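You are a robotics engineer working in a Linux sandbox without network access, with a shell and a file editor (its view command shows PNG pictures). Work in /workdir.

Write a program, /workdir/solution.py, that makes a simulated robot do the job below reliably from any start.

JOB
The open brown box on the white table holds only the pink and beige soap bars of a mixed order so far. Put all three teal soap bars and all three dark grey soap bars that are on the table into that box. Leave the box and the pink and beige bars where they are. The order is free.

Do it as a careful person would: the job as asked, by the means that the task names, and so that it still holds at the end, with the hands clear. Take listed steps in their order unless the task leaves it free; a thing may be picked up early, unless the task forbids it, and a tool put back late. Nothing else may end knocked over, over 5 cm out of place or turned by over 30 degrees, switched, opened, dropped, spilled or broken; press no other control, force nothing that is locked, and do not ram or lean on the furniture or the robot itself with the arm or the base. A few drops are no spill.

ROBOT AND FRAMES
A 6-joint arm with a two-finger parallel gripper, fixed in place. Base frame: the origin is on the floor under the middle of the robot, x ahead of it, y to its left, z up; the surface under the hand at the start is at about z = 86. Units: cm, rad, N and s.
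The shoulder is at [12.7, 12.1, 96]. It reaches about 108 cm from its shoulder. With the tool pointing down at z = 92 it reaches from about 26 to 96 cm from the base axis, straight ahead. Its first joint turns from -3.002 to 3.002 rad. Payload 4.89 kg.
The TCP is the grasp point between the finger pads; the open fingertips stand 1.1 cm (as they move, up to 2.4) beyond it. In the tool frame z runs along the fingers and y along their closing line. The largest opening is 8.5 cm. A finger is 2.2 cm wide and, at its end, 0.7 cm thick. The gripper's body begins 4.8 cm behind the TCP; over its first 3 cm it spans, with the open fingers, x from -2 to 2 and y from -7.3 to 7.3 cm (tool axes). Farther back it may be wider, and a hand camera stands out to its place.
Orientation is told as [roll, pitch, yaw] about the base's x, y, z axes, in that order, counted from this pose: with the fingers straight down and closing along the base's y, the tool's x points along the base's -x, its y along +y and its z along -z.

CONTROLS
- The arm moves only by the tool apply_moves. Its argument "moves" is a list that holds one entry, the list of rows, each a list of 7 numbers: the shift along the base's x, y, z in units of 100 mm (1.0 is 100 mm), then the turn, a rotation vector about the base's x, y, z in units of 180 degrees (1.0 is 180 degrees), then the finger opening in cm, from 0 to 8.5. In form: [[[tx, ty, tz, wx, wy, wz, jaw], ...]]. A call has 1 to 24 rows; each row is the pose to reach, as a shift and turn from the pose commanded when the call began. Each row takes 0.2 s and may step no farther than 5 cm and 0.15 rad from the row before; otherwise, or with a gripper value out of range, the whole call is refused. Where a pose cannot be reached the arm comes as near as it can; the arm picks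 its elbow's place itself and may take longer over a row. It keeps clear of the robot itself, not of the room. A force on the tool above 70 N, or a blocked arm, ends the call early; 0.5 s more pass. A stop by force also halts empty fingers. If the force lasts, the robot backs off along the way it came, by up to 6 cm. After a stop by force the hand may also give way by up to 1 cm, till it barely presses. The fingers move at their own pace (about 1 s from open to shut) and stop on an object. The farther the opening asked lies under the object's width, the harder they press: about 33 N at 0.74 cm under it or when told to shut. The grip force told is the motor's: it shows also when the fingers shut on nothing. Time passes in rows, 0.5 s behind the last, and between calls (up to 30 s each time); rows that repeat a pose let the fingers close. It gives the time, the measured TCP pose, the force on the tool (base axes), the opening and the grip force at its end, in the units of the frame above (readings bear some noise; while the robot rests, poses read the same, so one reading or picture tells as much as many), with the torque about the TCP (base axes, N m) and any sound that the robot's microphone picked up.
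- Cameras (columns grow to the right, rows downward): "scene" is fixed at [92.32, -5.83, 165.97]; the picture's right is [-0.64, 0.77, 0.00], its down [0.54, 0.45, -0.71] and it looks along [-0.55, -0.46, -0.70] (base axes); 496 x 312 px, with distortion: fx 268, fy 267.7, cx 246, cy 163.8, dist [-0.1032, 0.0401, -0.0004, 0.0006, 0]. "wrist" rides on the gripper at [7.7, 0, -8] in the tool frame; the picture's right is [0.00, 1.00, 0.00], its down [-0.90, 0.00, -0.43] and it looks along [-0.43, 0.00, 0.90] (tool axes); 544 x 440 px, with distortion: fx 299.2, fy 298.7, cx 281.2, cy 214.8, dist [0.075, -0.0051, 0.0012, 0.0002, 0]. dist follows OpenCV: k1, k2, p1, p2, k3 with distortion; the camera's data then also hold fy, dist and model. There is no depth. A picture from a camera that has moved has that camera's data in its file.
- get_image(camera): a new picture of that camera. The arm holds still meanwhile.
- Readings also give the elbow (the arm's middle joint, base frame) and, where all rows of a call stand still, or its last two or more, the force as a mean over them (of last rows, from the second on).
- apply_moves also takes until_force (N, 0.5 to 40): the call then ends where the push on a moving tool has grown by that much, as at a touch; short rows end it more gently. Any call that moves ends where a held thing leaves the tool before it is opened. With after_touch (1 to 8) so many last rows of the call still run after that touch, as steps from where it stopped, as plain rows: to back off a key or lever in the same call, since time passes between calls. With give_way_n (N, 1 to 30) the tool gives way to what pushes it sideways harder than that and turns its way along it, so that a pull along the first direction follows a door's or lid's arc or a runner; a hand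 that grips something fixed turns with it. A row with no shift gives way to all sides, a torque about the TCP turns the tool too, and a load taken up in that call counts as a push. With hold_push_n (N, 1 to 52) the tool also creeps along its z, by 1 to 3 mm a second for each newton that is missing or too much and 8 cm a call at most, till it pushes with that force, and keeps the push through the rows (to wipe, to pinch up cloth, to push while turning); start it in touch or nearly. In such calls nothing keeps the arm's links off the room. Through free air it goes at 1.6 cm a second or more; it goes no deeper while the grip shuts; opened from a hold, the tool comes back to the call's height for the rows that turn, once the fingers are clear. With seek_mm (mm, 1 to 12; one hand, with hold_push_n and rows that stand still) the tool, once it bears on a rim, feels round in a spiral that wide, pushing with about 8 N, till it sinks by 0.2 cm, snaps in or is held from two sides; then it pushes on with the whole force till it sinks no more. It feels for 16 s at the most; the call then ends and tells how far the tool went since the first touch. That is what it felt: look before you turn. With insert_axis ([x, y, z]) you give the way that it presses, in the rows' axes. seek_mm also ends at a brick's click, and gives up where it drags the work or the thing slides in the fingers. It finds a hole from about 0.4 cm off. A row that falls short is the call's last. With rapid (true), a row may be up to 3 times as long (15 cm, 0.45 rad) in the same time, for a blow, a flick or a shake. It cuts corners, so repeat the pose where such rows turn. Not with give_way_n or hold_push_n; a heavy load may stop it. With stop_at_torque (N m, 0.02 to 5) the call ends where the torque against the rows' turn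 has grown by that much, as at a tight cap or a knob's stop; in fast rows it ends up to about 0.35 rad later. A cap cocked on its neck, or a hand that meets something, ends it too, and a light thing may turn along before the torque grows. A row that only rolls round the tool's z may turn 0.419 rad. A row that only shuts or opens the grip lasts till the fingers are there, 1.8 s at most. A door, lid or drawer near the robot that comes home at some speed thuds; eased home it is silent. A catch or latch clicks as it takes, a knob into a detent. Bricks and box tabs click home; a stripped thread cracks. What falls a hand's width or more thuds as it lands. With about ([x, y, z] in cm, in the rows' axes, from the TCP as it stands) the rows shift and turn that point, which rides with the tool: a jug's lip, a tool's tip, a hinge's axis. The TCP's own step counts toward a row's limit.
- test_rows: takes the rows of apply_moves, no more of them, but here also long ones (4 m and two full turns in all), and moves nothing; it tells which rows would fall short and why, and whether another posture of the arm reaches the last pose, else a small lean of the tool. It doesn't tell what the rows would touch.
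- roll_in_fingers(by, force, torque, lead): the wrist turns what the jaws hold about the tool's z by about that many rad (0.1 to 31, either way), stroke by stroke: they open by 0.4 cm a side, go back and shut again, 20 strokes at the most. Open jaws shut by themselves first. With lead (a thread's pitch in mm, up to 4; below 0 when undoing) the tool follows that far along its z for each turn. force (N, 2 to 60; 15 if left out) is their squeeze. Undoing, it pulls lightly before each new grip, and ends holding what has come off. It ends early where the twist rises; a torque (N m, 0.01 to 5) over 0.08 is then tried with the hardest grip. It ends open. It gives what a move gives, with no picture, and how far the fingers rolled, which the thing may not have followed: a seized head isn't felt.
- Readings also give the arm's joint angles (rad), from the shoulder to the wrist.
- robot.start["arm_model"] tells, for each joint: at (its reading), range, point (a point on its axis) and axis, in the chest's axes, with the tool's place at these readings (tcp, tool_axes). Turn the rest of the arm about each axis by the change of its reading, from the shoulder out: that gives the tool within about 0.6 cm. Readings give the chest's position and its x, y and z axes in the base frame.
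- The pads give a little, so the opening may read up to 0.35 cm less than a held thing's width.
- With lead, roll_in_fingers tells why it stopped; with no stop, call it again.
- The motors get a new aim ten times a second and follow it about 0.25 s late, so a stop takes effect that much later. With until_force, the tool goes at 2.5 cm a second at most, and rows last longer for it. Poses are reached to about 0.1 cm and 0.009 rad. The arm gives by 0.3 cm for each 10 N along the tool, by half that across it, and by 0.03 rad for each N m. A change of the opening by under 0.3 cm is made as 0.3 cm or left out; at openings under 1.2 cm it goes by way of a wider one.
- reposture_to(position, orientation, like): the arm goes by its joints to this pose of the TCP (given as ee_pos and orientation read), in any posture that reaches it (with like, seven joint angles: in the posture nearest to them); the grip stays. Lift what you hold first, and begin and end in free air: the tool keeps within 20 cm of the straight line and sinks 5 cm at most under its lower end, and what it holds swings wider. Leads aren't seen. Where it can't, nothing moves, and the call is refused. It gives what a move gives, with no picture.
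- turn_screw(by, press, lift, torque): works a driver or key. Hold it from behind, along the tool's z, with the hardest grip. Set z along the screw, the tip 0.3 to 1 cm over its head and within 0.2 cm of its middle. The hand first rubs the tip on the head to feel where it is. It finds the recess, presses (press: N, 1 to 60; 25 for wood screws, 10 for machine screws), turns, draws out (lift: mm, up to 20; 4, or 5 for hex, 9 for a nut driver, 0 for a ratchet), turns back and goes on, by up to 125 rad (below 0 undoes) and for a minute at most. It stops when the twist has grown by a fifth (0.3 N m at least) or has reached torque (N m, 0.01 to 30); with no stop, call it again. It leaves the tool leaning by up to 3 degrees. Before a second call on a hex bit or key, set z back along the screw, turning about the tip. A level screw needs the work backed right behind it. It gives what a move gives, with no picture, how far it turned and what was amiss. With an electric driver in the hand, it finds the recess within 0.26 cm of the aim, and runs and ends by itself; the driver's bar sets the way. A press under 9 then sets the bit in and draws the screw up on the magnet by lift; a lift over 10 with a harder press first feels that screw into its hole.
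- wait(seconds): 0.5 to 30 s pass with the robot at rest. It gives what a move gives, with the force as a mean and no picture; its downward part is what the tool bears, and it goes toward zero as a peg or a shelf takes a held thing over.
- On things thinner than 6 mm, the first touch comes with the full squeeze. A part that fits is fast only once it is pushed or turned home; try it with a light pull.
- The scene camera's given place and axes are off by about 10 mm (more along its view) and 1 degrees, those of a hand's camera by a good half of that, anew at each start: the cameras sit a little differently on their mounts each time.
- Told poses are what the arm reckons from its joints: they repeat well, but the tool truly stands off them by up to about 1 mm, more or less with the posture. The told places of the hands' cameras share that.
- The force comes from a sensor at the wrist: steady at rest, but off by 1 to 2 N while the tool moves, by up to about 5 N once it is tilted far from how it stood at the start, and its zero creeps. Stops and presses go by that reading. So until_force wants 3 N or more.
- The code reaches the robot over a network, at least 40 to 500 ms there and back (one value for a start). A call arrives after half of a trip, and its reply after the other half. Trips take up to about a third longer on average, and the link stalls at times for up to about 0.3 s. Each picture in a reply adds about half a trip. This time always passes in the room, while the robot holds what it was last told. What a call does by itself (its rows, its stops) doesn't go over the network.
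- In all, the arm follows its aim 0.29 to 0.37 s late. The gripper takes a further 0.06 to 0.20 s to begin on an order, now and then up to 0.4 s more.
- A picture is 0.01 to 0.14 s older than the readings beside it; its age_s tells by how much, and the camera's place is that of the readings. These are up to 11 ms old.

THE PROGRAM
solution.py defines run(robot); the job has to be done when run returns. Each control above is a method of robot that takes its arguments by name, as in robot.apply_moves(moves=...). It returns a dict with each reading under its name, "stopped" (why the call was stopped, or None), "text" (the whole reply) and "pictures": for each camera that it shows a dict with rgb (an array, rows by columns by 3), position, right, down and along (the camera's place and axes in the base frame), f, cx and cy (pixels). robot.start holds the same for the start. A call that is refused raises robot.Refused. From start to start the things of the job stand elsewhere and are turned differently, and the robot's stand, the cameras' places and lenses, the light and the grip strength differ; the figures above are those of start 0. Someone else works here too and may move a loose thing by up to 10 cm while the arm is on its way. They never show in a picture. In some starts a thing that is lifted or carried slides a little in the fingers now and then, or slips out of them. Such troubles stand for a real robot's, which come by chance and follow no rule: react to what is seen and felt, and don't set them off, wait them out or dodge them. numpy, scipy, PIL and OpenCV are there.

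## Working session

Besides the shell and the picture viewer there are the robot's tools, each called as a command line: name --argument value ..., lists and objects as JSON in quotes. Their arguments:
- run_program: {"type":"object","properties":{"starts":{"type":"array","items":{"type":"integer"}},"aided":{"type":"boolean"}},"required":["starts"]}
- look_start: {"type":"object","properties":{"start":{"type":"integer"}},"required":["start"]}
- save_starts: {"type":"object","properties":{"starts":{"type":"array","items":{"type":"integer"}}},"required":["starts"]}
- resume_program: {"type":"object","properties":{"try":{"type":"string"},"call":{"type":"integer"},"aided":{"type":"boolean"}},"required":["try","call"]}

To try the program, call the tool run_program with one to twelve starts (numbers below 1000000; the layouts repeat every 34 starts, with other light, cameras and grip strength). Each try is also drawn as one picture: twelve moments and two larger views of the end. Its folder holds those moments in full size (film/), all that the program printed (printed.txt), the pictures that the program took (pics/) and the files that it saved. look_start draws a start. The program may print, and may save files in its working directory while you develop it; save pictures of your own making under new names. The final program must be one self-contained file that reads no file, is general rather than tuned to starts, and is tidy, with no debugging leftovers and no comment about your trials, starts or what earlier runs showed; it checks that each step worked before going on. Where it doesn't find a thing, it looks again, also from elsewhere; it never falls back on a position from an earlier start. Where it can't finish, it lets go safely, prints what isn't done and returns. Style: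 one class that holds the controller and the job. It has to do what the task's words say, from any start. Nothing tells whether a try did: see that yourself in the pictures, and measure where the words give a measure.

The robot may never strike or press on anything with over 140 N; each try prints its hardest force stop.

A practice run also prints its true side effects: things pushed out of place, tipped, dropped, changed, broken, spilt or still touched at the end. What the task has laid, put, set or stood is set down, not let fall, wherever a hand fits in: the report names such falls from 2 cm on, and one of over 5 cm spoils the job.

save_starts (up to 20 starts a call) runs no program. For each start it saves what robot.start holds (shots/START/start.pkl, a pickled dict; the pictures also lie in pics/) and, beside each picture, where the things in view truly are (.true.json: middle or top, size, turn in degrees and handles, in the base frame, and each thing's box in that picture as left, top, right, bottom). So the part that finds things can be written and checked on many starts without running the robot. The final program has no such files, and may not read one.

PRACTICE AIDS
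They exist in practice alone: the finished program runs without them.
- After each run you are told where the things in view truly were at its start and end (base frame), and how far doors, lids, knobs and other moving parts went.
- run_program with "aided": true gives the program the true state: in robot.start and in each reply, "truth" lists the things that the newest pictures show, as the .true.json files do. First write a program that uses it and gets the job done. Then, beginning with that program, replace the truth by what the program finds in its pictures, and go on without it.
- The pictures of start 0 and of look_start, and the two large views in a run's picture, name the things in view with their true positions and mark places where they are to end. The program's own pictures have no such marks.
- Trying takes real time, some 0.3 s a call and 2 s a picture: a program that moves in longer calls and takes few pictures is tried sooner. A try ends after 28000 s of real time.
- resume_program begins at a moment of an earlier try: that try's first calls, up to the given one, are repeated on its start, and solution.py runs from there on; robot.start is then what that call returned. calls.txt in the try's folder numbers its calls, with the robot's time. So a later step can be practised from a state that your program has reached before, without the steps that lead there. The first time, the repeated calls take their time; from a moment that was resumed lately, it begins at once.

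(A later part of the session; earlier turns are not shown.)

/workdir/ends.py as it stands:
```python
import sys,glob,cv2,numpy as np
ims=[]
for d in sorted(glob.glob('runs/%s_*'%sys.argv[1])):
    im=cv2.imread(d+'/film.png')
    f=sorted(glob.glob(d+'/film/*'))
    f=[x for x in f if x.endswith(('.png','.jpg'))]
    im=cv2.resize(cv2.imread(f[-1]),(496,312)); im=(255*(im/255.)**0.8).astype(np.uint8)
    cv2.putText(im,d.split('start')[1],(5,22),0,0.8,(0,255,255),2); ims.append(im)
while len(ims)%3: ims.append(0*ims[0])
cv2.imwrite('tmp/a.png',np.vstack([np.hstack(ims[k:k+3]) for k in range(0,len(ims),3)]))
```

View /workdir/tmp/a.png

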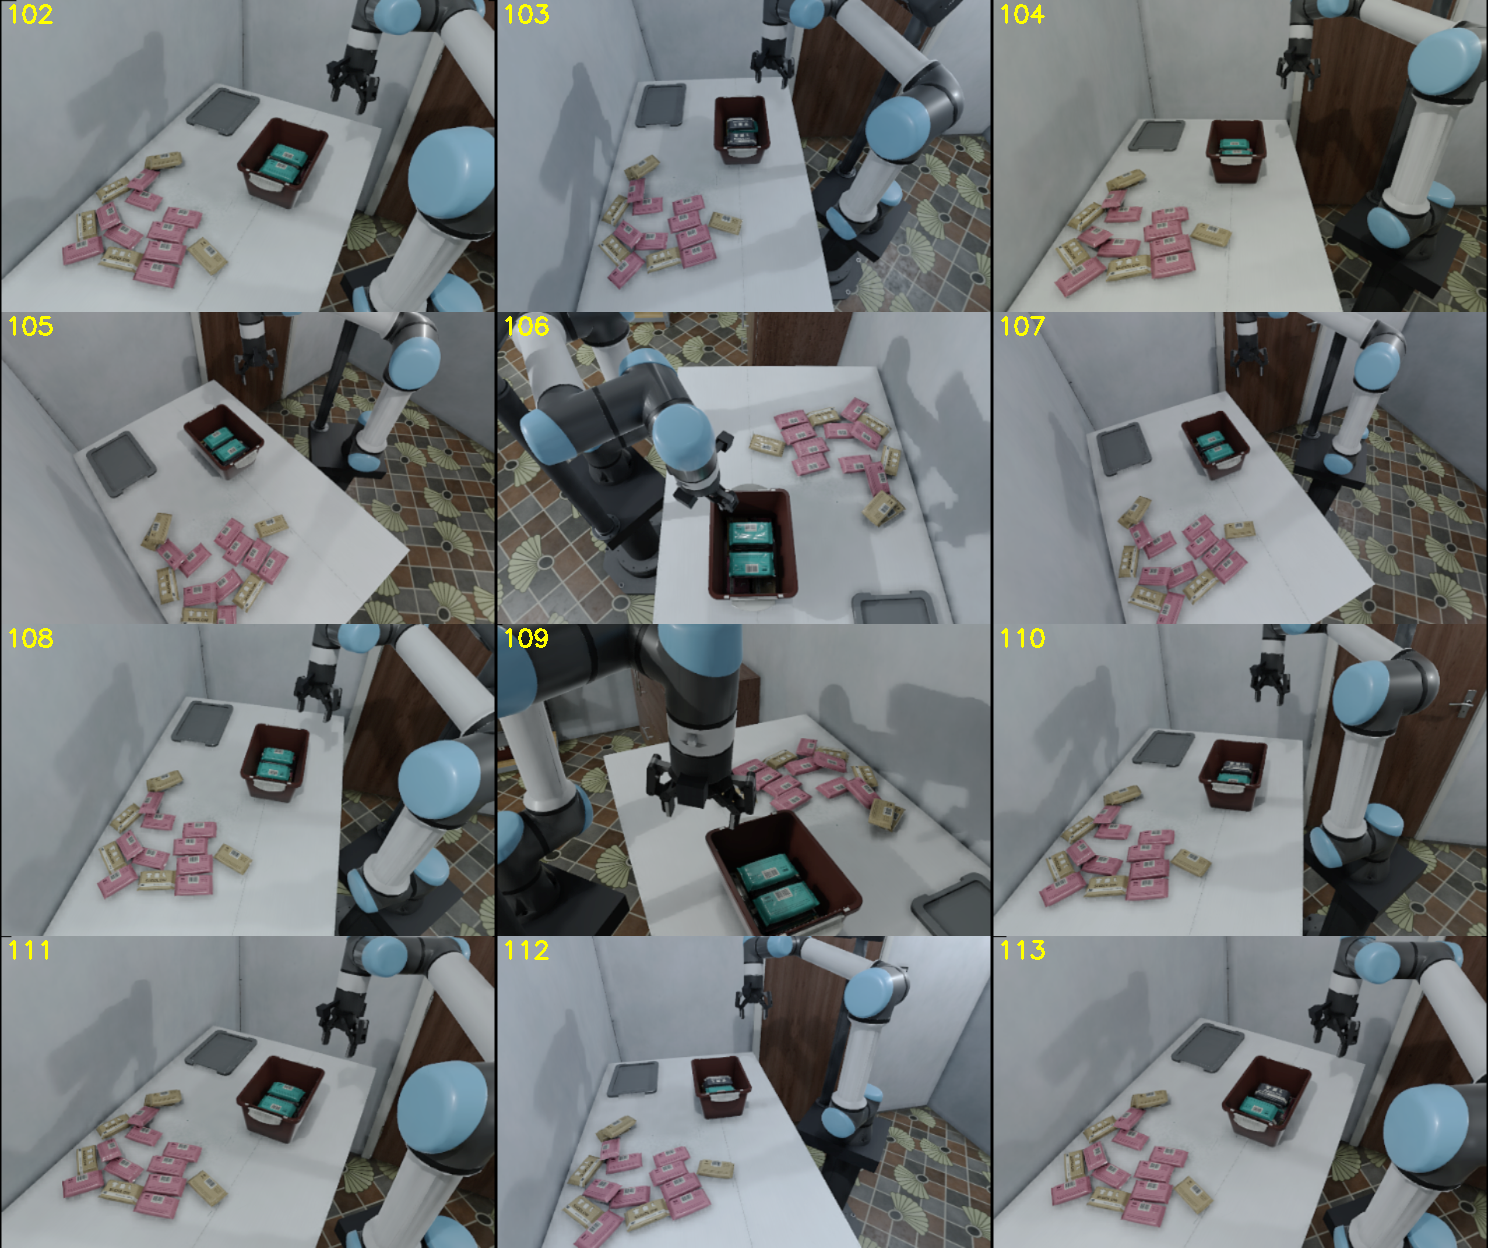

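run_program --starts '[114,115,116,117,118,119,120,121,122,123,124]'

```text
start 114: the program ran to its end; ended at 581 s after 341 calls; force stops 0; side effects: none; picture: runs/018_start114/film.png
truly, at the start (base frame, cm): soap bar middle [37.8, -68.4, 87.0], turned 1.0 degrees; storage box middle [18.4, -53.7, 93.0], turned -135.0 degrees; soap bar middle [16.6, -23.6, 87.0], turned -150.0 degrees; soap bar middle [56.3, -39.9, 89.1], turned -167.0 degrees; soap bar middle [61.9, -45.4, 89.1], turned 23.0 degrees; soap bar middle [73.0, -37.5, 89.1], turned 160.0 degrees; soap bar middle [65.9, -53.2, 88.6], turned 167.0 degrees; left box-two latch middle [28.9, -43.2, 98.2], turned to 170.0 degrees (shut 0.0, open 170.0)
truly, at the end (base frame, cm): soap bar middle [22.0, -51.4, 91.5], turned -45.0 degrees; storage box middle [18.4, -53.7, 93.0], turned -135.0 degrees; soap bar middle [15.2, -56.4, 91.5], turned 134.0 degrees; soap bar middle [15.4, -56.5, 93.6], turned 135.0 degrees; soap bar middle [20.6, -50.0, 93.6], turned -46.0 degrees; soap bar middle [15.4, -56.7, 89.4], turned 134.0 degrees; soap bar middle [20.6, -49.9, 89.4], turned 136.0 degrees; right box-two latch middle [7.9, -64.2, 98.2], turned to 170.0 degrees (shut 0.0, open 170.0); left box-two latch middle [28.9, -43.2, 98.2], turned to 170.0 degrees (shut 0.0, open 170.0); soap bar middle [11.8, -55.4, 87.3], turned -135.0 degrees; soap bar middle [20.1, -47.1, 87.3], turned -135.0 degrees; soap bar middle [16.7, -60.3, 87.3], turned -135.0 degrees; soap bar middle [25.0, -52.1, 87.3], turned -135.0 degrees
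truly, parts that move: left box-two latch turns from 0 (shut) to 170 (open) degrees: 170 at the start, 170 to 170 on the way, 170 at the end; right box-two latch turns from 0 (shut) to 170 (open) degrees: 170 at the start, 170 to 170 on the way, 170 at the end
Looking again: a teal bar is hemmed in, others go first.
Looking again: a teal bar is hemmed in, others go first.
Looking again: a dark grey bar has been moved.
Done: all teal and dark grey bars lie in the box.

start 115: the program ran to its end; ended at 635 s after 314 calls; force stops 0; side effects: none; picture: runs/018_start115/film.png
truly, at the start (base frame, cm): soap bar middle [37.4, -68.4, 87.0], turned -100.0 degrees; storage box middle [21.9, -50.2, 93.0], turned -135.0 degrees; soap bar middle [26.9, -21.7, 87.0], turned 116.0 degrees; soap bar middle [59.8, -36.4, 89.1], turned -167.0 degrees; soap bar middle [65.4, -41.8, 89.1], turned 23.0 degrees; soap bar middle [76.6, -34.0, 89.1], turned 160.0 degrees; soap bar middle [69.4, -49.7, 88.6], turned 167.0 degrees; right box-two latch middle [11.4, -60.7, 98.2], turned to 170.0 degrees (shut 0.0, open 170.0); soap bar middle [15.3, -51.9, 87.3], turned -135.0 degrees; soap bar middle [20.2, -56.8, 87.3], turned -135.0 degrees; left box-two latch middle [32.4, -39.7, 98.2], turned to 170.0 degrees (shut 0.0, open 170.0); soap bar middle [23.6, -43.6, 87.3], turned -135.0 degrees; soap bar middle [28.5, -48.5, 87.3], turned -135.0 degrees
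truly, at the end (base frame, cm): soap bar middle [19.7, -54.1, 91.5], turned -44.0 degrees; storage box middle [21.9, -50.2, 93.0], turned -135.0 degrees; soap bar middle [25.6, -47.8, 91.5], turned 135.0 degrees; soap bar middle [19.1, -53.0, 93.6], turned 135.0 degrees; soap bar middle [25.0, -47.0, 93.6], turned -45.0 degrees; soap bar middle [19.0, -53.1, 89.4], turned 135.0 degrees; soap bar middle [25.6, -47.7, 89.4], turned 134.0 degrees; right box-two latch middle [11.4, -60.7, 98.2], turned to 170.0 degrees (shut 0.0, open 170.0); left box-two latch middle [32.4, -39.7, 98.2], turned to 170.0 degrees (shut 0.0, open 170.0); soap bar middle [15.3, -51.9, 87.3], turned -135.0 degrees; soap bar middle [20.2, -56.8, 87.3], turned -135.0 degrees; soap bar middle [23.6, -43.6, 87.3], turned -135.0 degrees; soap bar middle [28.5, -48.5, 87.3], turned -135.0 degrees
truly, parts that move: right box-two latch turns from 0 (shut) to 170 (open) degrees: 170 at the start, 170 to 170 on the way, 170 at the end; left box-two latch turns from 0 (shut) to 170 (open) degrees: 170 at the start, 170 to 170 on the way, 170 at the end
Looking again: a teal bar is hemmed in, others go first.
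Looking again: a teal bar is hemmed in, others go first.
Done: all teal and dark grey bars lie in the box.

start 116: the program ran to its end; ended at 532 s after 316 calls; force stops 0; side effects: none; picture: runs/018_start116/film.png
truly, at the start (base frame, cm): soap bar middle [41.0, -62.9, 87.0], turned 11.0 degrees; storage box middle [21.9, -50.2, 93.0], turned -135.0 degrees; soap bar middle [30.5, -25.4, 87.0], turned 39.0 degrees; soap bar middle [59.8, -36.4, 89.1], turned -167.0 degrees; soap bar middle [65.4, -41.8, 89.1], turned 23.0 degrees; soap bar middle [76.5, -34.0, 89.1], turned 160.0 degrees; soap bar middle [69.4, -49.7, 88.6], turned 167.0 degrees
truly, at the end (base frame, cm): soap bar middle [20.0, -53.8, 91.5], turned -45.0 degrees; storage box middle [21.9, -50.2, 93.0], turned -135.0 degrees; soap bar middle [24.7, -46.8, 91.5], turned -46.0 degrees; soap bar middle [25.1, -47.2, 93.6], turned 135.0 degrees; soap bar middle [19.0, -53.0, 93.6], turned -46.0 degrees; soap bar middle [25.1, -47.0, 89.4], turned 135.0 degrees; right box-two latch middle [11.4, -60.7, 98.2], turned to 170.0 degrees (shut 0.0, open 170.0); left box-two latch middle [32.4, -39.7, 98.2], turned to 170.0 degrees (shut 0.0, open 170.0); soap bar middle [15.3, -51.9, 87.3], turned -135.0 degrees; soap bar middle [20.2, -56.8, 87.3], turned -135.0 degrees; soap bar middle [23.6, -43.6, 87.3], turned -135.0 degrees; soap bar middle [28.5, -48.5, 87.3], turned -135.0 degrees
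truly, parts that move: left box-two latch turns from 0 (shut) to 170 (open) degrees: 170 at the start, 170 to 170 on the way, 170 at the end; right box-two latch turns from 0 (shut) to 170 (open) degrees: 170 at the start, 170 to 170 on the way, 170 at the end
Looking again: a teal bar is hemmed in, others go first.
Looking again: a teal bar is hemmed in, others go first.
Done: all teal and dark grey bars lie in the box.

start 117: the program ran to its end; ended at 597 s after 342 calls; force stops 0; side effects: none; picture: runs/018_start117/film.png
truly, at the start (base frame, cm): soap bar middle [42.9, -69.4, 87.0], turned -161.0 degrees; storage box middle [21.9, -57.3, 93.0], turned -135.0 degrees; soap bar middle [20.5, -33.9, 87.0], turned -163.0 degrees; soap bar middle [59.8, -43.4, 89.1], turned -167.0 degrees; soap bar middle [65.4, -48.9, 89.1], turned 23.0 degrees; soap bar middle [76.6, -41.1, 89.1], turned 160.0 degrees; soap bar middle [69.4, -56.8, 88.6], turned 167.0 degrees; left box-two latch middle [32.4, -46.8, 98.2], turned to 170.0 degrees (shut 0.0, open 170.0); soap bar middle [23.6, -50.7, 87.3], turned -135.0 degrees; right box-two latch middle [11.4, -67.8, 98.2], turned to 170.0 degrees (shut 0.0, open 170.0); soap bar middle [28.5, -55.6, 87.3], turned -135.0 degrees; soap bar middle [15.3, -59.0, 87.3], turned -135.0 degrees; soap bar middle [20.2, -63.9, 87.3], turned -135.0 degrees
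truly, at the end (base frame, cm): soap bar middle [19.4, -60.9, 91.5], turned 135.0 degrees; storage box middle [21.9, -57.3, 93.0], turned -135.0 degrees; soap bar middle [26.0, -55.6, 91.5], turned 135.0 degrees; soap bar middle [25.3, -53.9, 93.6], turned 135.0 degrees; soap bar middle [18.9, -60.3, 93.6], turned -46.0 degrees; soap bar middle [25.0, -54.3, 89.4], turned 135.0 degrees; soap bar middle [18.9, -60.1, 89.4], turned 135.0 degrees; right box-two latch middle [11.4, -67.8, 98.2], turned to 170.0 degrees (shut 0.0, open 170.0); left box-two latch middle [32.4, -46.8, 98.2], turned to 170.0 degrees (shut 0.0, open 170.0); soap bar middle [15.3, -59.0, 87.3], turned -135.0 degrees; soap bar middle [23.6, -50.7, 87.3], turned -135.0 degrees; soap bar middle [20.2, -63.9, 87.3], turned -135.0 degrees; soap bar middle [28.5, -55.6, 87.3], turned -135.0 degrees
truly, parts that move: left box-two latch turns from 0 (shut) to 170 (open) degrees: 170 at the start, 170 to 170 on the way, 170 at the end; right box-two latch turns from 0 (shut) to 170 (open) degrees: 170 at the start, 170 to 170 on the way, 170 at the end
Looking again: a teal bar is hemmed in, others go first.
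Looking again: a teal bar is hemmed in, others go first.
Done: all teal and dark grey bars lie in the box.

start 118: the program ran to its end; ended at 566 s after 340 calls; force stops 0; side effects: none; picture: runs/018_start118/film.png
truly, at the start (base frame, cm): soap bar middle [35.3, -72.8, 87.0], turned 125.0 degrees; storage box middle [14.9, -57.3, 93.0], turned -135.0 degrees; soap bar middle [16.8, -30.3, 87.0], turned 72.0 degrees; soap bar middle [52.7, -43.4, 89.1], turned -167.0 degrees; soap bar middle [58.3, -48.9, 89.1], turned 23.0 degrees; soap bar middle [69.5, -41.1, 89.1], turned 160.0 degrees; soap bar middle [62.3, -56.8, 88.6], turned 167.0 degrees; right box-two latch middle [4.4, -67.8, 98.2], turned to 170.0 degrees (shut 0.0, open 170.0)
truly, at the end (base frame, cm): soap bar middle [12.3, -61.0, 91.5], turned 136.0 degrees; storage box middle [14.9, -57.3, 93.0], turned -135.0 degrees; soap bar middle [17.7, -54.2, 93.6], turned 136.0 degrees; soap bar middle [11.9, -60.4, 93.6], turned 135.0 degrees; soap bar middle [16.6, -53.3, 91.5], turned -44.0 degrees; soap bar middle [11.0, -59.7, 89.4], turned 135.0 degrees; left box-two latch middle [25.4, -46.8, 98.2], turned to 170.0 degrees (shut 0.0, open 170.0); right box-two latch middle [4.4, -67.8, 98.2], turned to 170.0 degrees (shut 0.0, open 170.0); soap bar middle [16.5, -50.7, 87.3], turned -135.0 degrees; soap bar middle [8.3, -59.0, 87.3], turned -135.0 degrees; soap bar middle [21.5, -55.6, 87.3], turned -135.0 degrees; soap bar middle [13.2, -63.9, 87.3], turned -135.0 degrees
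truly, parts that move: right box-two latch turns from 0 (shut) to 170 (open) degrees: 170 at the start, 170 to 170 on the way, 170 at the end; left box-two latch turns from 0 (shut) to 170 (open) degrees: 170 at the start, 170 to 170 on the way, 170 at the end
Looking again: a teal bar is hemmed in, others go first.
Looking again: a teal bar is hemmed in, others go first.
Looking again: a dark grey bar has been moved.
Done: all teal and dark grey bars lie in the box.

start 119: the program ran to its end; ended at 581 s after 316 calls; force stops 0; side effects: none; picture: runs/018_start119/film.png
truly, at the start (base frame, cm): soap bar middle [46.5, -68.6, 87.0], turned -121.0 degrees; storage box middle [21.9, -57.3, 93.0], turned -135.0 degrees; soap bar middle [20.2, -33.4, 87.0], turned -149.0 degrees; soap bar middle [59.8, -43.4, 89.1], turned -167.0 degrees; soap bar middle [65.4, -48.9, 89.1], turned 23.0 degrees; soap bar middle [76.6, -41.1, 89.1], turned 160.0 degrees; soap bar middle [69.4, -56.8, 88.6], turned 167.0 degrees
truly, at the end (base frame, cm): soap bar middle [19.0, -60.3, 91.5], turned 134.0 degrees; storage box middle [21.9, -57.3, 93.0], turned -135.0 degrees; soap bar middle [23.9, -53.4, 91.5], turned 135.0 degrees; soap bar middle [19.0, -60.3, 93.6], turned 135.0 degrees; soap bar middle [24.8, -54.4, 93.6], turned -46.0 degrees; soap bar middle [24.9, -54.2, 89.4], turned 136.0 degrees; soap bar middle [19.7, -60.9, 89.4], turned 136.0 degrees; right box-two latch middle [11.4, -67.8, 98.2], turned to 170.0 degrees (shut 0.0, open 170.0); left box-two latch middle [32.4, -46.8, 98.2], turned to 170.0 degrees (shut 0.0, open 170.0); soap bar middle [15.3, -59.0, 87.3], turned -135.0 degrees; soap bar middle [23.6, -50.7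, 87.3], turned -135.0 degrees; soap bar middle [20.2, -63.9, 87.3], turned -135.0 degrees; soap bar middle [28.5, -55.6, 87.3], turned -135.0 degrees
truly, parts that move: left box-two latch turns from 0 (shut) to 170 (open) degrees: 170 at the start, 170 to 170 on the way, 170 at the end; right box-two latch turns from 0 (shut) to 170 (open) degrees: 170 at the start, 170 to 170 on the way, 170 at the end
Looking again: a teal bar is hemmed in, others go first.
Looking again: a teal bar is hemmed in, others go first.
Done: all teal and dark grey bars lie in the box.

start 120: the program ran to its end; ended at 557 s after 299 calls; force stops 0; side effects: none; picture: runs/018_start120/film.png
truly, at the start (base frame, cm): 
truly, at the end (base frame, cm): soap bar middle [28.5, -57.9, 93.6], turned 135.0 degrees; storage box middle [25.5, -60.8, 93.0], turned -135.0 degrees; soap bar middle [22.6, -63.8, 93.6], turned 134.0 degrees; soap bar middle [23.3, -64.3, 89.4], turned 134.0 degrees; soap bar middle [22.9, -64.0, 91.5], turned -46.0 degrees; soap bar middle [29.2, -58.5, 89.4], turned 135.0 degrees; right box-two latch middle [15.0, -71.3, 98.2], turned to 170.0 degrees (shut 0.0, open 170.0); left box-two latch middle [36.0, -50.3, 98.2], turned to 170.0 degrees (shut 0.0, open 170.0); soap bar middle [18.9, -62.5, 87.3], turned -135.0 degrees; soap bar middle [27.2, -54.2, 87.3], turned -135.0 degrees; soap bar middle [23.8, -67.4, 87.3], turned -135.0 degrees; soap bar middle [32.1, -59.1, 87.3], turned -135.0 degrees
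truly, parts that move: left box-two latch turns from 0 (shut) to 170 (open) degrees: 170 at the start, 170 to 170 on the way, 170 at the end; right box-two latch turns from 0 (shut) to 170 (open) degrees: 170 at the start, 170 to 170 on the way, 170 at the end
Done: all teal and dark grey bars lie in the box.

start 121: the program ran to its end; ended at 581 s after 298 calls; force stops 0; side effects: none; picture: runs/018_start121/film.png
truly, at the start (base frame, cm): soap bar middle [53.7, -65.5, 87.0], turned 31.0 degrees; storage box middle [27.7, -57.4, 93.0], turned 12.0 degrees; soap bar middle [32.3, -25.1, 87.0], turned -3.0 degrees; soap bar middle [66.9, -43.4, 89.1], turned -167.0 degrees; soap bar middle [72.5, -48.9, 89.1], turned 23.0 degrees; soap bar middle [83.6, -41.1, 89.1], turned 160.0 degrees; soap bar middle [76.5, -56.8, 88.6], turned 167.0 degrees; left box-two latch middle [13.2, -60.4, 98.2], turned to 170.0 degrees (shut 0.0, open 170.0); right box-two latch middle [42.3, -54.4, 98.2], turned to 170.0 degrees (shut 0.0, open 170.0); soap bar middle [21.3, -55.2, 87.3], turned 12.0 degrees; soap bar middle [32.8, -52.8, 87.3], turned 12.0 degrees; soap bar middle [22.7, -62.0, 87.3], turned 12.0 degrees; soap bar middle [34.2, -59.6, 87.3], turned 12.0 degrees
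truly, at the end (base frame, cm): soap bar middle [32.0, -56.3, 93.6], turned -78.0 degrees; storage box middle [27.7, -57.4, 93.0], turned 12.0 degrees; soap bar middle [23.5, -58.2, 93.6], turned -79.0 degrees; soap bar middle [31.5, -55.6, 89.4], turned -78.0 degrees; soap bar middle [23.6, -57.7, 91.5], turned -78.0 degrees; soap bar middle [23.6, -58.2, 89.4], turned -78.0 degrees; soap bar middle [31.7, -56.1, 91.5], turned -79.0 degrees; left box-two latch middle [13.2, -60.4, 98.2], turned to 170.0 degrees (shut 0.0, open 170.0); soap bar middle [21.3, -55.2, 87.3], turned 12.0 degrees; right box-two latch middle [42.3, -54.4, 98.2], turned to 170.0 degrees (shut 0.0, open 170.0); soap bar middle [22.7, -62.0, 87.3], turned 12.0 degrees; soap bar middle [32.8, -52.8, 87.3], turned 12.0 degrees
truly, parts that move: left box-two latch turns from 0 (shut) to 170 (open) degrees: 170 at the start, 170 to 170 on the way, 170 at the end; right box-two latch turns from 0 (shut) to 170 (open) degrees: 170 at the start, 170 to 170 on the way, 170 at the end
Done: all teal and dark grey bars lie in the box.

start 122: the program ran to its end; ended at 525 s after 316 calls; force stops 0; side effects: none; picture: runs/018_start122/film.png
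truly, at the start (base frame, cm): soap bar middle [37.7, -81.2, 87.0], turned 153.0 degrees; storage box middle [21.9, -64.3, 93.0], turned -135.0 degrees; soap bar middle [34.6, -38.0, 87.0], turned -46.0 degrees; soap bar middle [59.8, -50.5, 89.1], turned -167.0 degrees; soap bar middle [65.4, -56.0, 89.1], turned 23.0 degrees; soap bar middle [76.6, -48.1, 89.1], turned 160.0 degrees; soap bar middle [69.4, -63.8, 88.6], turned 167.0 degrees; left box-two latch middle [32.4, -53.8, 98.2], turned to 170.0 degrees (shut 0.0, open 170.0); soap bar middle [23.6, -57.7, 87.3], turned -135.0 degrees; right box-two latch middle [11.4, -74.8, 98.2], turned to 170.0 degrees (shut 0.0, open 170.0); soap bar middle [28.5, -62.7, 87.3], turned -135.0 degrees; soap bar middle [15.3, -66.0, 87.3], turned -135.0 degrees; soap bar middle [20.3, -70.9, 87.3], turned -135.0 degrees
truly, at the end (base frame, cm): soap bar middle [19.6, -68.0, 91.5], turned 134.0 degrees; storage box middle [21.9, -64.3, 93.0], turned -135.0 degrees; soap bar middle [25.8, -62.3, 91.5], turned -45.0 degrees; soap bar middle [24.8, -61.3, 93.6], turned 134.0 degrees; soap bar middle [18.5, -67.7, 93.6], turned -44.0 degrees; soap bar middle [19.4, -67.6, 89.4], turned 135.0 degrees; soap bar middle [25.6, -62.1, 89.4], turned 135.0 degrees; left box-two latch middle [32.4, -53.8, 98.2], turned to 170.0 degrees (shut 0.0, open 170.0); right box-two latch middle [11.4, -74.8, 98.2], turned to 170.0 degrees (shut 0.0, open 170.0); soap bar middle [23.6, -57.7, 87.3], turned -135.0 degrees; soap bar middle [15.3, -66.0, 87.3], turned -135.0 degrees; soap bar middle [28.5, -62.7, 87.3], turned -135.0 degrees; soap bar middle [20.3, -70.9, 87.3], turned -135.0 degrees
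truly, parts that move: left box-two latch turns from 0 (shut) to 170 (open) degrees: 170 at the start, 170 to 170 on the way, 170 at the end; right box-two latch turns from 0 (shut) to 170 (open) degrees: 170 at the start, 170 to 170 on the way, 170 at the end
Looking again: a teal bar is hemmed in, others go first.
Looking again: a teal bar is hemmed in, others go first.
Done: all teal and dark grey bars lie in the box.

start 123: the program ran to its end; ended at 750 s after 403 calls; force stops 0; side effects: none; picture: runs/018_start123/film.png
truly, at the start (base frame, cm): soap bar middle [37.5, -68.6, 87.0], turned -125.0 degrees; storage box middle [15.6, -57.3, 93.0], turned -131.0 degrees; soap bar middle [27.7, -32.9, 87.0], turned 44.0 degrees; soap bar middle [52.7, -43.4, 89.1], turned -167.0 degrees; soap bar middle [58.3, -48.9, 89.1], turned 23.0 degrees; soap bar middle [69.5, -41.1, 89.1], turned 160.0 degrees; soap bar middle [62.3, -56.8, 88.6], turned 167.0 degrees; right box-two latch middle [5.9, -68.5, 98.2], turned to 170.0 degrees (shut 0.0, open 170.0); soap bar middle [9.1, -59.4, 87.3], turned -131.0 degrees; left box-two latch middle [25.3, -46.0, 98.2], turned to 170.0 degrees (shut 0.0, open 170.0); soap bar middle [16.7, -50.6, 87.3], turned -131.0 degrees; soap bar middle [14.4, -64.0, 87.3], turned -131.0 degrees; soap bar middle [22.0, -55.1, 87.3], turned -131.0 degrees
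truly, at the end (base frame, cm): soap bar middle [11.9, -59.5, 91.5], turned 139.0 degrees; storage box middle [15.6, -57.3, 93.0], turned -131.0 degrees; soap bar middle [17.7, -53.2, 93.6], turned -41.0 degrees; soap bar middle [13.7, -61.1, 89.4], turned 140.0 degrees; soap bar middle [17.2, -53.0, 89.4], turned -40.0 degrees; soap bar middle [13.4, -60.6, 93.6], turned 140.0 degrees; soap bar middle [19.4, -54.8, 91.5], turned 139.0 degrees; right box-two latch middle [5.9, -68.5, 98.2], turned to 170.0 degrees (shut 0.0, open 170.0); left box-two latch middle [25.3, -46.0, 98.2], turned to 170.0 degrees (shut 0.0, open 170.0); soap bar middle [9.1, -59.5, 87.3], turned -131.0 degrees; soap bar middle [16.7, -50.6, 87.3], turned -131.0 degrees; soap bar middle [14.4, -64.0, 87.3], turned -131.0 degrees; soap bar middle [22.0, -55.1, 87.3], turned -131.0 degrees
truly, parts that move: right box-two latch turns from 0 (shut) to 170 (open) degrees: 170 at the start, 170 to 170 on the way, 170 at the end; left box-two latch turns from 0 (shut) to 170 (open) degrees: 170 at the start, 170 to 170 on the way, 170 at the end
Looking again: the bar has slipped out of the fingers.
Looking again: the bar has slipped out of the fingers.
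Looking again: a pose is out of reach.
Looking again: a pose is out of reach.
Looking again: a pose is out of reach.
Done: all teal and dark grey bars lie in the box.

start 124: the program ran to its end; ended at 733 s after 454 calls; force stops 0; side effects: none; picture: runs/018_start124/film.png
truly, at the start (base frame, cm): soap bar middle [32.7, -77.9, 87.0], turned 46.0 degrees; storage box middle [18.4, -60.8, 93.0], turned -135.0 degrees; soap bar middle [27.0, -32.4, 87.0], turned 22.0 degrees; soap bar middle [56.3, -47.0, 89.1], turned -167.0 degrees; soap bar middle [61.9, -52.4, 89.1], turned 23.0 degrees; soap bar middle [73.0, -44.6, 89.1], turned 160.0 degrees; soap bar middle [65.9, -60.3, 88.6], turned 167.0 degrees; left box-two latch middle [28.9, -50.3, 98.2], turned to 170.0 degrees (shut 0.0, open 170.0)
truly, at the end (base frame, cm): soap bar middle [15.4, -63.7, 91.5], turned -44.0 degrees; storage box middle [18.4, -60.8, 93.0], turned -135.0 degrees; soap bar middle [14.9, -63.0, 93.6], turned -46.0 degrees; soap bar middle [16.4, -64.4, 89.4], turned 135.0 degrees; soap bar middle [21.7, -57.2, 93.6], turned -45.0 degrees; soap bar middle [21.5, -57.8, 89.4], turned 136.0 degrees; soap bar middle [21.4, -57.7, 91.5], turned 136.0 degrees; left box-two latch middle [28.9, -50.3, 98.2], turned to 170.0 degrees (shut 0.0, open 170.0); right box-two latch middle [7.9, -71.3, 98.2], turned to 170.0 degrees (shut 0.0, open 170.0); soap bar middle [20.1, -54.2, 87.3], turned -135.0 degrees; soap bar middle [11.8, -62.5, 87.3], turned -135.0 degrees; soap bar middle [25.0, -59.1, 87.3], turned -135.0 degrees; soap bar middle [16.7, -67.4, 87.3], turned -135.0 degrees
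truly, parts that move: left box-two latch turns from 0 (shut) to 170 (open) degrees: 170 at the start, 170 to 170 on the way, 170 at the end; right box-two latch turns from 0 (shut) to 170 (open) degrees: 170 at the start, 170 to 170 on the way, 170 at the end
Looking again: a teal bar is hemmed in, others go first.
Looking again: the bar has slipped out of the fingers.
Looking again: the bar has slipped out of the fingers.
Looking again: the bar has slipped out of the fingers.
Looking again: the bar has slipped out of the fingers.
Looking again: the bar has slipped out of the fingers.
Done: all teal and dark grey bars lie in the box.
```

```bash
cd /workdir && md5sum solution.py packer.py && python3 ends.py 018 && ls runs | tail -15 && cat runs/018_start123/printed.txt && cat runs/018_start124/printed.txt
```

```text
6e5e9967347e351a47489dd39ff201ac  solution.py
6e5e9967347e351a47489dd39ff201ac  packer.py
017_start110
017_start111
017_start112
017_start113
018_start114
018_start115
018_start116
018_start117
018_start118
018_start119
018_start120
018_start121
018_start122
018_start123
018_start124
Looking again: the bar has slipped out of the fingers.
Looking again: the bar has slipped out of the fingers.
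Looking again: a pose is out of reach.
Looking again: a pose is out of reach.
Looking again: a pose is out of reach.
Done: all teal and dark grey bars lie in the box.
Looking again: a teal bar is hemmed in, others go first.
Looking again: the bar has slipped out of the fingers.
Looking again: the bar has slipped out of the fingers.
Looking again: the bar has slipped out of the fingers.
Looking again: the bar has slipped out of the fingers.
Looking again: the bar has slipped out of the fingers.
Done: all teal and dark grey bars lie in the box.
```

View /workdir/tmp/a.png

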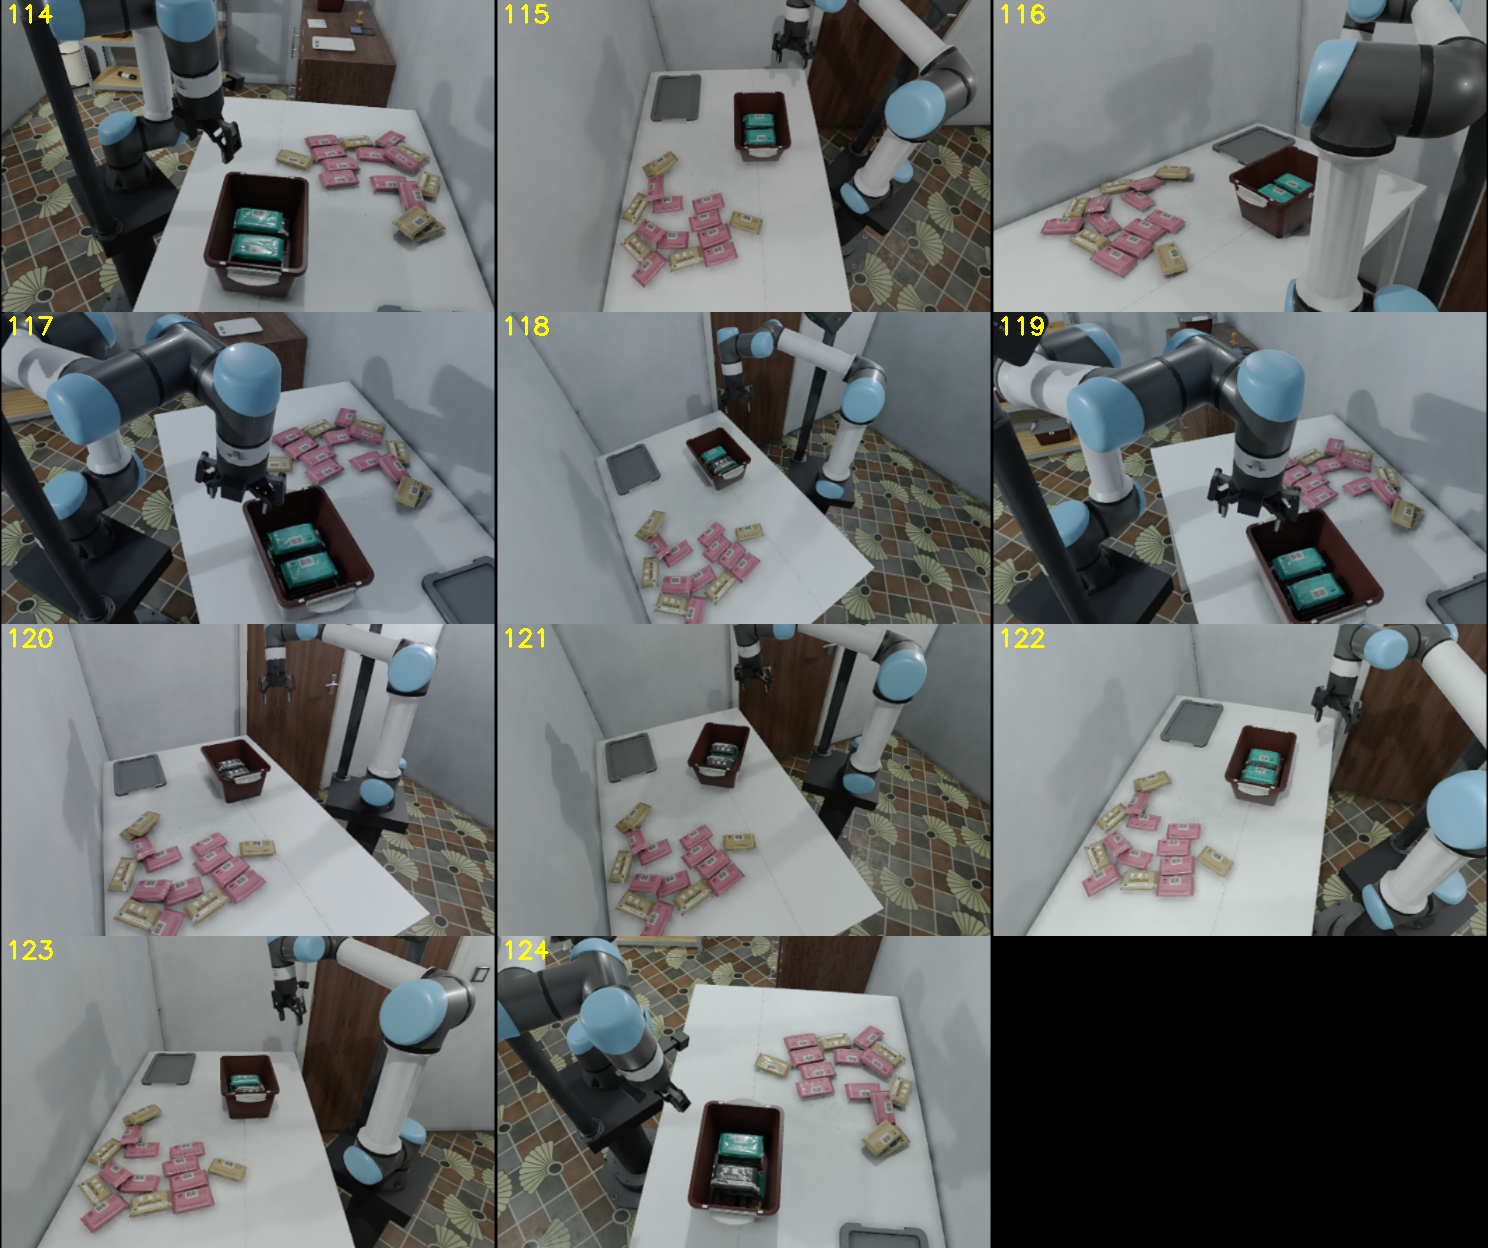

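```bash
cd /workdir && ls runs/018_start123 && cut -c1-200 runs/018_start123/calls.txt | head -220
```

```text
calls.txt
film
film.png
pics
printed.txt
solution.py
1 0.2 s get_image
2 2.8 s apply_moves
3 3.1 s get_image
4 4.9 s apply_moves
5 5.2 s get_image
6 7.0 s apply_moves
7 7.3 s get_image
8 9.1 s apply_moves
9 9.4 s get_image
10 11.2 s apply_moves
11 11.5 s get_image
12 13.3 s apply_moves
13 13.6 s get_image
14 15.4 s apply_moves
15 15.7 s get_image
16 17.6 s apply_moves
17 17.8 s get_image
18 19.6 s apply_moves
19 19.9 s get_image
20 25.5 s apply_moves
21 28.6 s apply_moves
22 28.9 s get_image
23 30.7 s apply_moves
24 31.0 s get_image
25 32.8 s apply_moves
26 33.1 s get_image
27 34.9 s apply_moves
28 35.2 s get_image
29 37.0 s apply_moves
30 37.3 s get_image
31 39.2 s apply_moves
32 39.5 s get_image
33 41.1 s apply_moves
34 41.4 s get_image
35 46.2 s apply_moves
36 46.5 s get_image
37 48.5 s apply_moves
38 48.8 s get_image
39 51.0 s apply_moves
40 51.3 s get_image
41 53.5 s apply_moves
42 53.8 s get_image
43 56.0 s apply_moves
44 56.3 s get_image
45 58.5 s apply_moves
46 58.8 s get_image
47 61.2 s apply_moves
48 61.5 s get_image
49 90.2 s apply_moves
50 90.5 s get_image
51 92.3 s apply_moves
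52 92.6 s get_image
53 94.2 s apply_moves
54 94.5 s get_image
55 96.1 s apply_moves
56 96.4 s get_image
57 103.3 s apply_moves
58 103.5 s get_image
59 105.4 s apply_moves
60 105.6 s get_image
61 107.3 s apply_moves
62 107.5 s get_image
63 109.2 s apply_moves
64 109.4 s get_image
65 117.8 s test_rows
66 118.1 s test_rows
67 118.4 s test_rows
68 118.7 s test_rows
69 119.0 s test_rows
70 119.2 s test_rows
71 119.5 s test_rows
72 122.0 s apply_moves
73 127.0 s apply_moves
74 127.2 s get_image
75 132.0 s apply_moves
76 132.2 s get_image
77 134.6 s apply_moves
78 134.8 s get_image
79 136.9 s apply_moves
80 137.2 s get_image
81 140.6 s apply_moves
82 145.1 s apply_moves
83 145.4 s get_image
84 149.0 s apply_moves
85 152.4 s apply_moves
86 154.3 s apply_moves
87 157.2 s apply_moves
88 158.9 s apply_moves
89 159.1 s get_image
90 161.0 s apply_moves
91 161.2 s get_image
92 162.9 s apply_moves
93 163.1 s get_image
94 164.8 s apply_moves
95 165.0 s get_image
96 171.7 s apply_moves
97 171.9 s get_image
98 173.8 s apply_moves
99 174.0 s get_image
100 175.7 s apply_moves
101 175.9 s get_image
102 177.6 s apply_moves
103 177.8 s get_image
104 184.7 s test_rows
105 186.8 s apply_moves
106 191.7 s apply_moves
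107 192.0 s get_image
108 196.8 s apply_moves
109 197.0 s get_image
110 199.3 s apply_moves
111 199.6 s get_image
112 201.7 s apply_moves
113 201.9 s get_image
114 205.0 s apply_moves
115 210.2 s apply_moves
116 210.4 s get_image
117 214.1 s apply_moves
118 217.4 s apply_moves
119 219.2 s apply_moves
120 222.1 s apply_moves
121 224.0 s apply_moves
122 224.3 s get_image
123 226.1 s apply_moves
124 226.4 s get_image
125 228.0 s apply_moves
126 228.3 s get_image
127 229.9 s apply_moves
128 230.2 s get_image
129 237.5 s apply_moves
130 237.7 s get_image
131 239.6 s apply_moves
132 239.9 s get_image
133 241.5 s apply_moves
134 241.8 s get_image
135 243.4 s apply_moves
136 243.7 s get_image
137 250.2 s test_rows
138 254.1 s apply_moves
139 259.1 s apply_moves
140 259.3 s get_image
141 264.1 s apply_moves
142 264.3 s get_image
143 266.8 s apply_moves
144 267.1 s get_image
145 268.8 s apply_moves
146 271.7 s apply_moves
147 276.2 s apply_moves
148 276.4 s get_image
149 278.3 s apply_moves
150 278.6 s get_image
151 280.2 s apply_moves
152 280.5 s get_image
153 282.1 s apply_moves
154 282.4 s get_image
155 290.1 s apply_moves
156 290.4 s get_image
157 292.2 s apply_moves
158 292.5 s get_image
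159 294.1 s apply_moves
160 294.4 s get_image
161 296.0 s apply_moves
162 296.2 s get_image
163 303.4 s test_rows
164 307.3 s apply_moves
165 312.2 s apply_moves
166 312.5 s get_image
167 317.2 s apply_moves
168 317.5 s get_image
169 320.0 s apply_moves
170 320.3 s get_image
171 322.2 s apply_moves
172 325.1 s apply_moves
173 329.6 s apply_moves
174 329.9 s get_image
175 331.7 s apply_moves
176 331.9 s get_image
177 333.6 s apply_moves
178 333.9 s get_image
179 335.5 s apply_moves
180 335.8 s get_image
181 342.7 s apply_moves
182 343.0 s get_image
183 344.8 s apply_moves
184 345.1 s get_image
185 346.7 s apply_moves
186 347.0 s get_image
187 348.6 s apply_moves
188 348.9 s get_image
189 356.8 s test_rows
190 359.9 s apply_moves
191 365.2 s apply_moves
192 365.5 s get_image
193 370.2 s apply_moves
194 370.5 s get_image
195 372.9 s apply_moves
196 373.1 s get_image
197 375.2 s apply_moves
198 375.4 s get_image
199 378.3 s apply_moves
200 383.7 s apply_moves
201 384.0 s get_image
202 387.4 s apply_moves
203 390.6 s apply_moves
204 392.3 s apply_moves
205 395.0 s apply_moves
206 396.9 s apply_moves
207 397.1 s get_image
208 398.9 s apply_moves
209 399.2 s get_image
210 400.8 s apply_moves
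211 401.1 s get_image
212 402.7 s apply_moves
213 403.0 s get_image
214 409.2 s apply_moves
215 409.5 s get_image
216 411.3 s apply_moves
217 411.5 s get_image
218 413.2 s apply_moves
219 413.4 s get_image
220 415.1 s apply_moves
```

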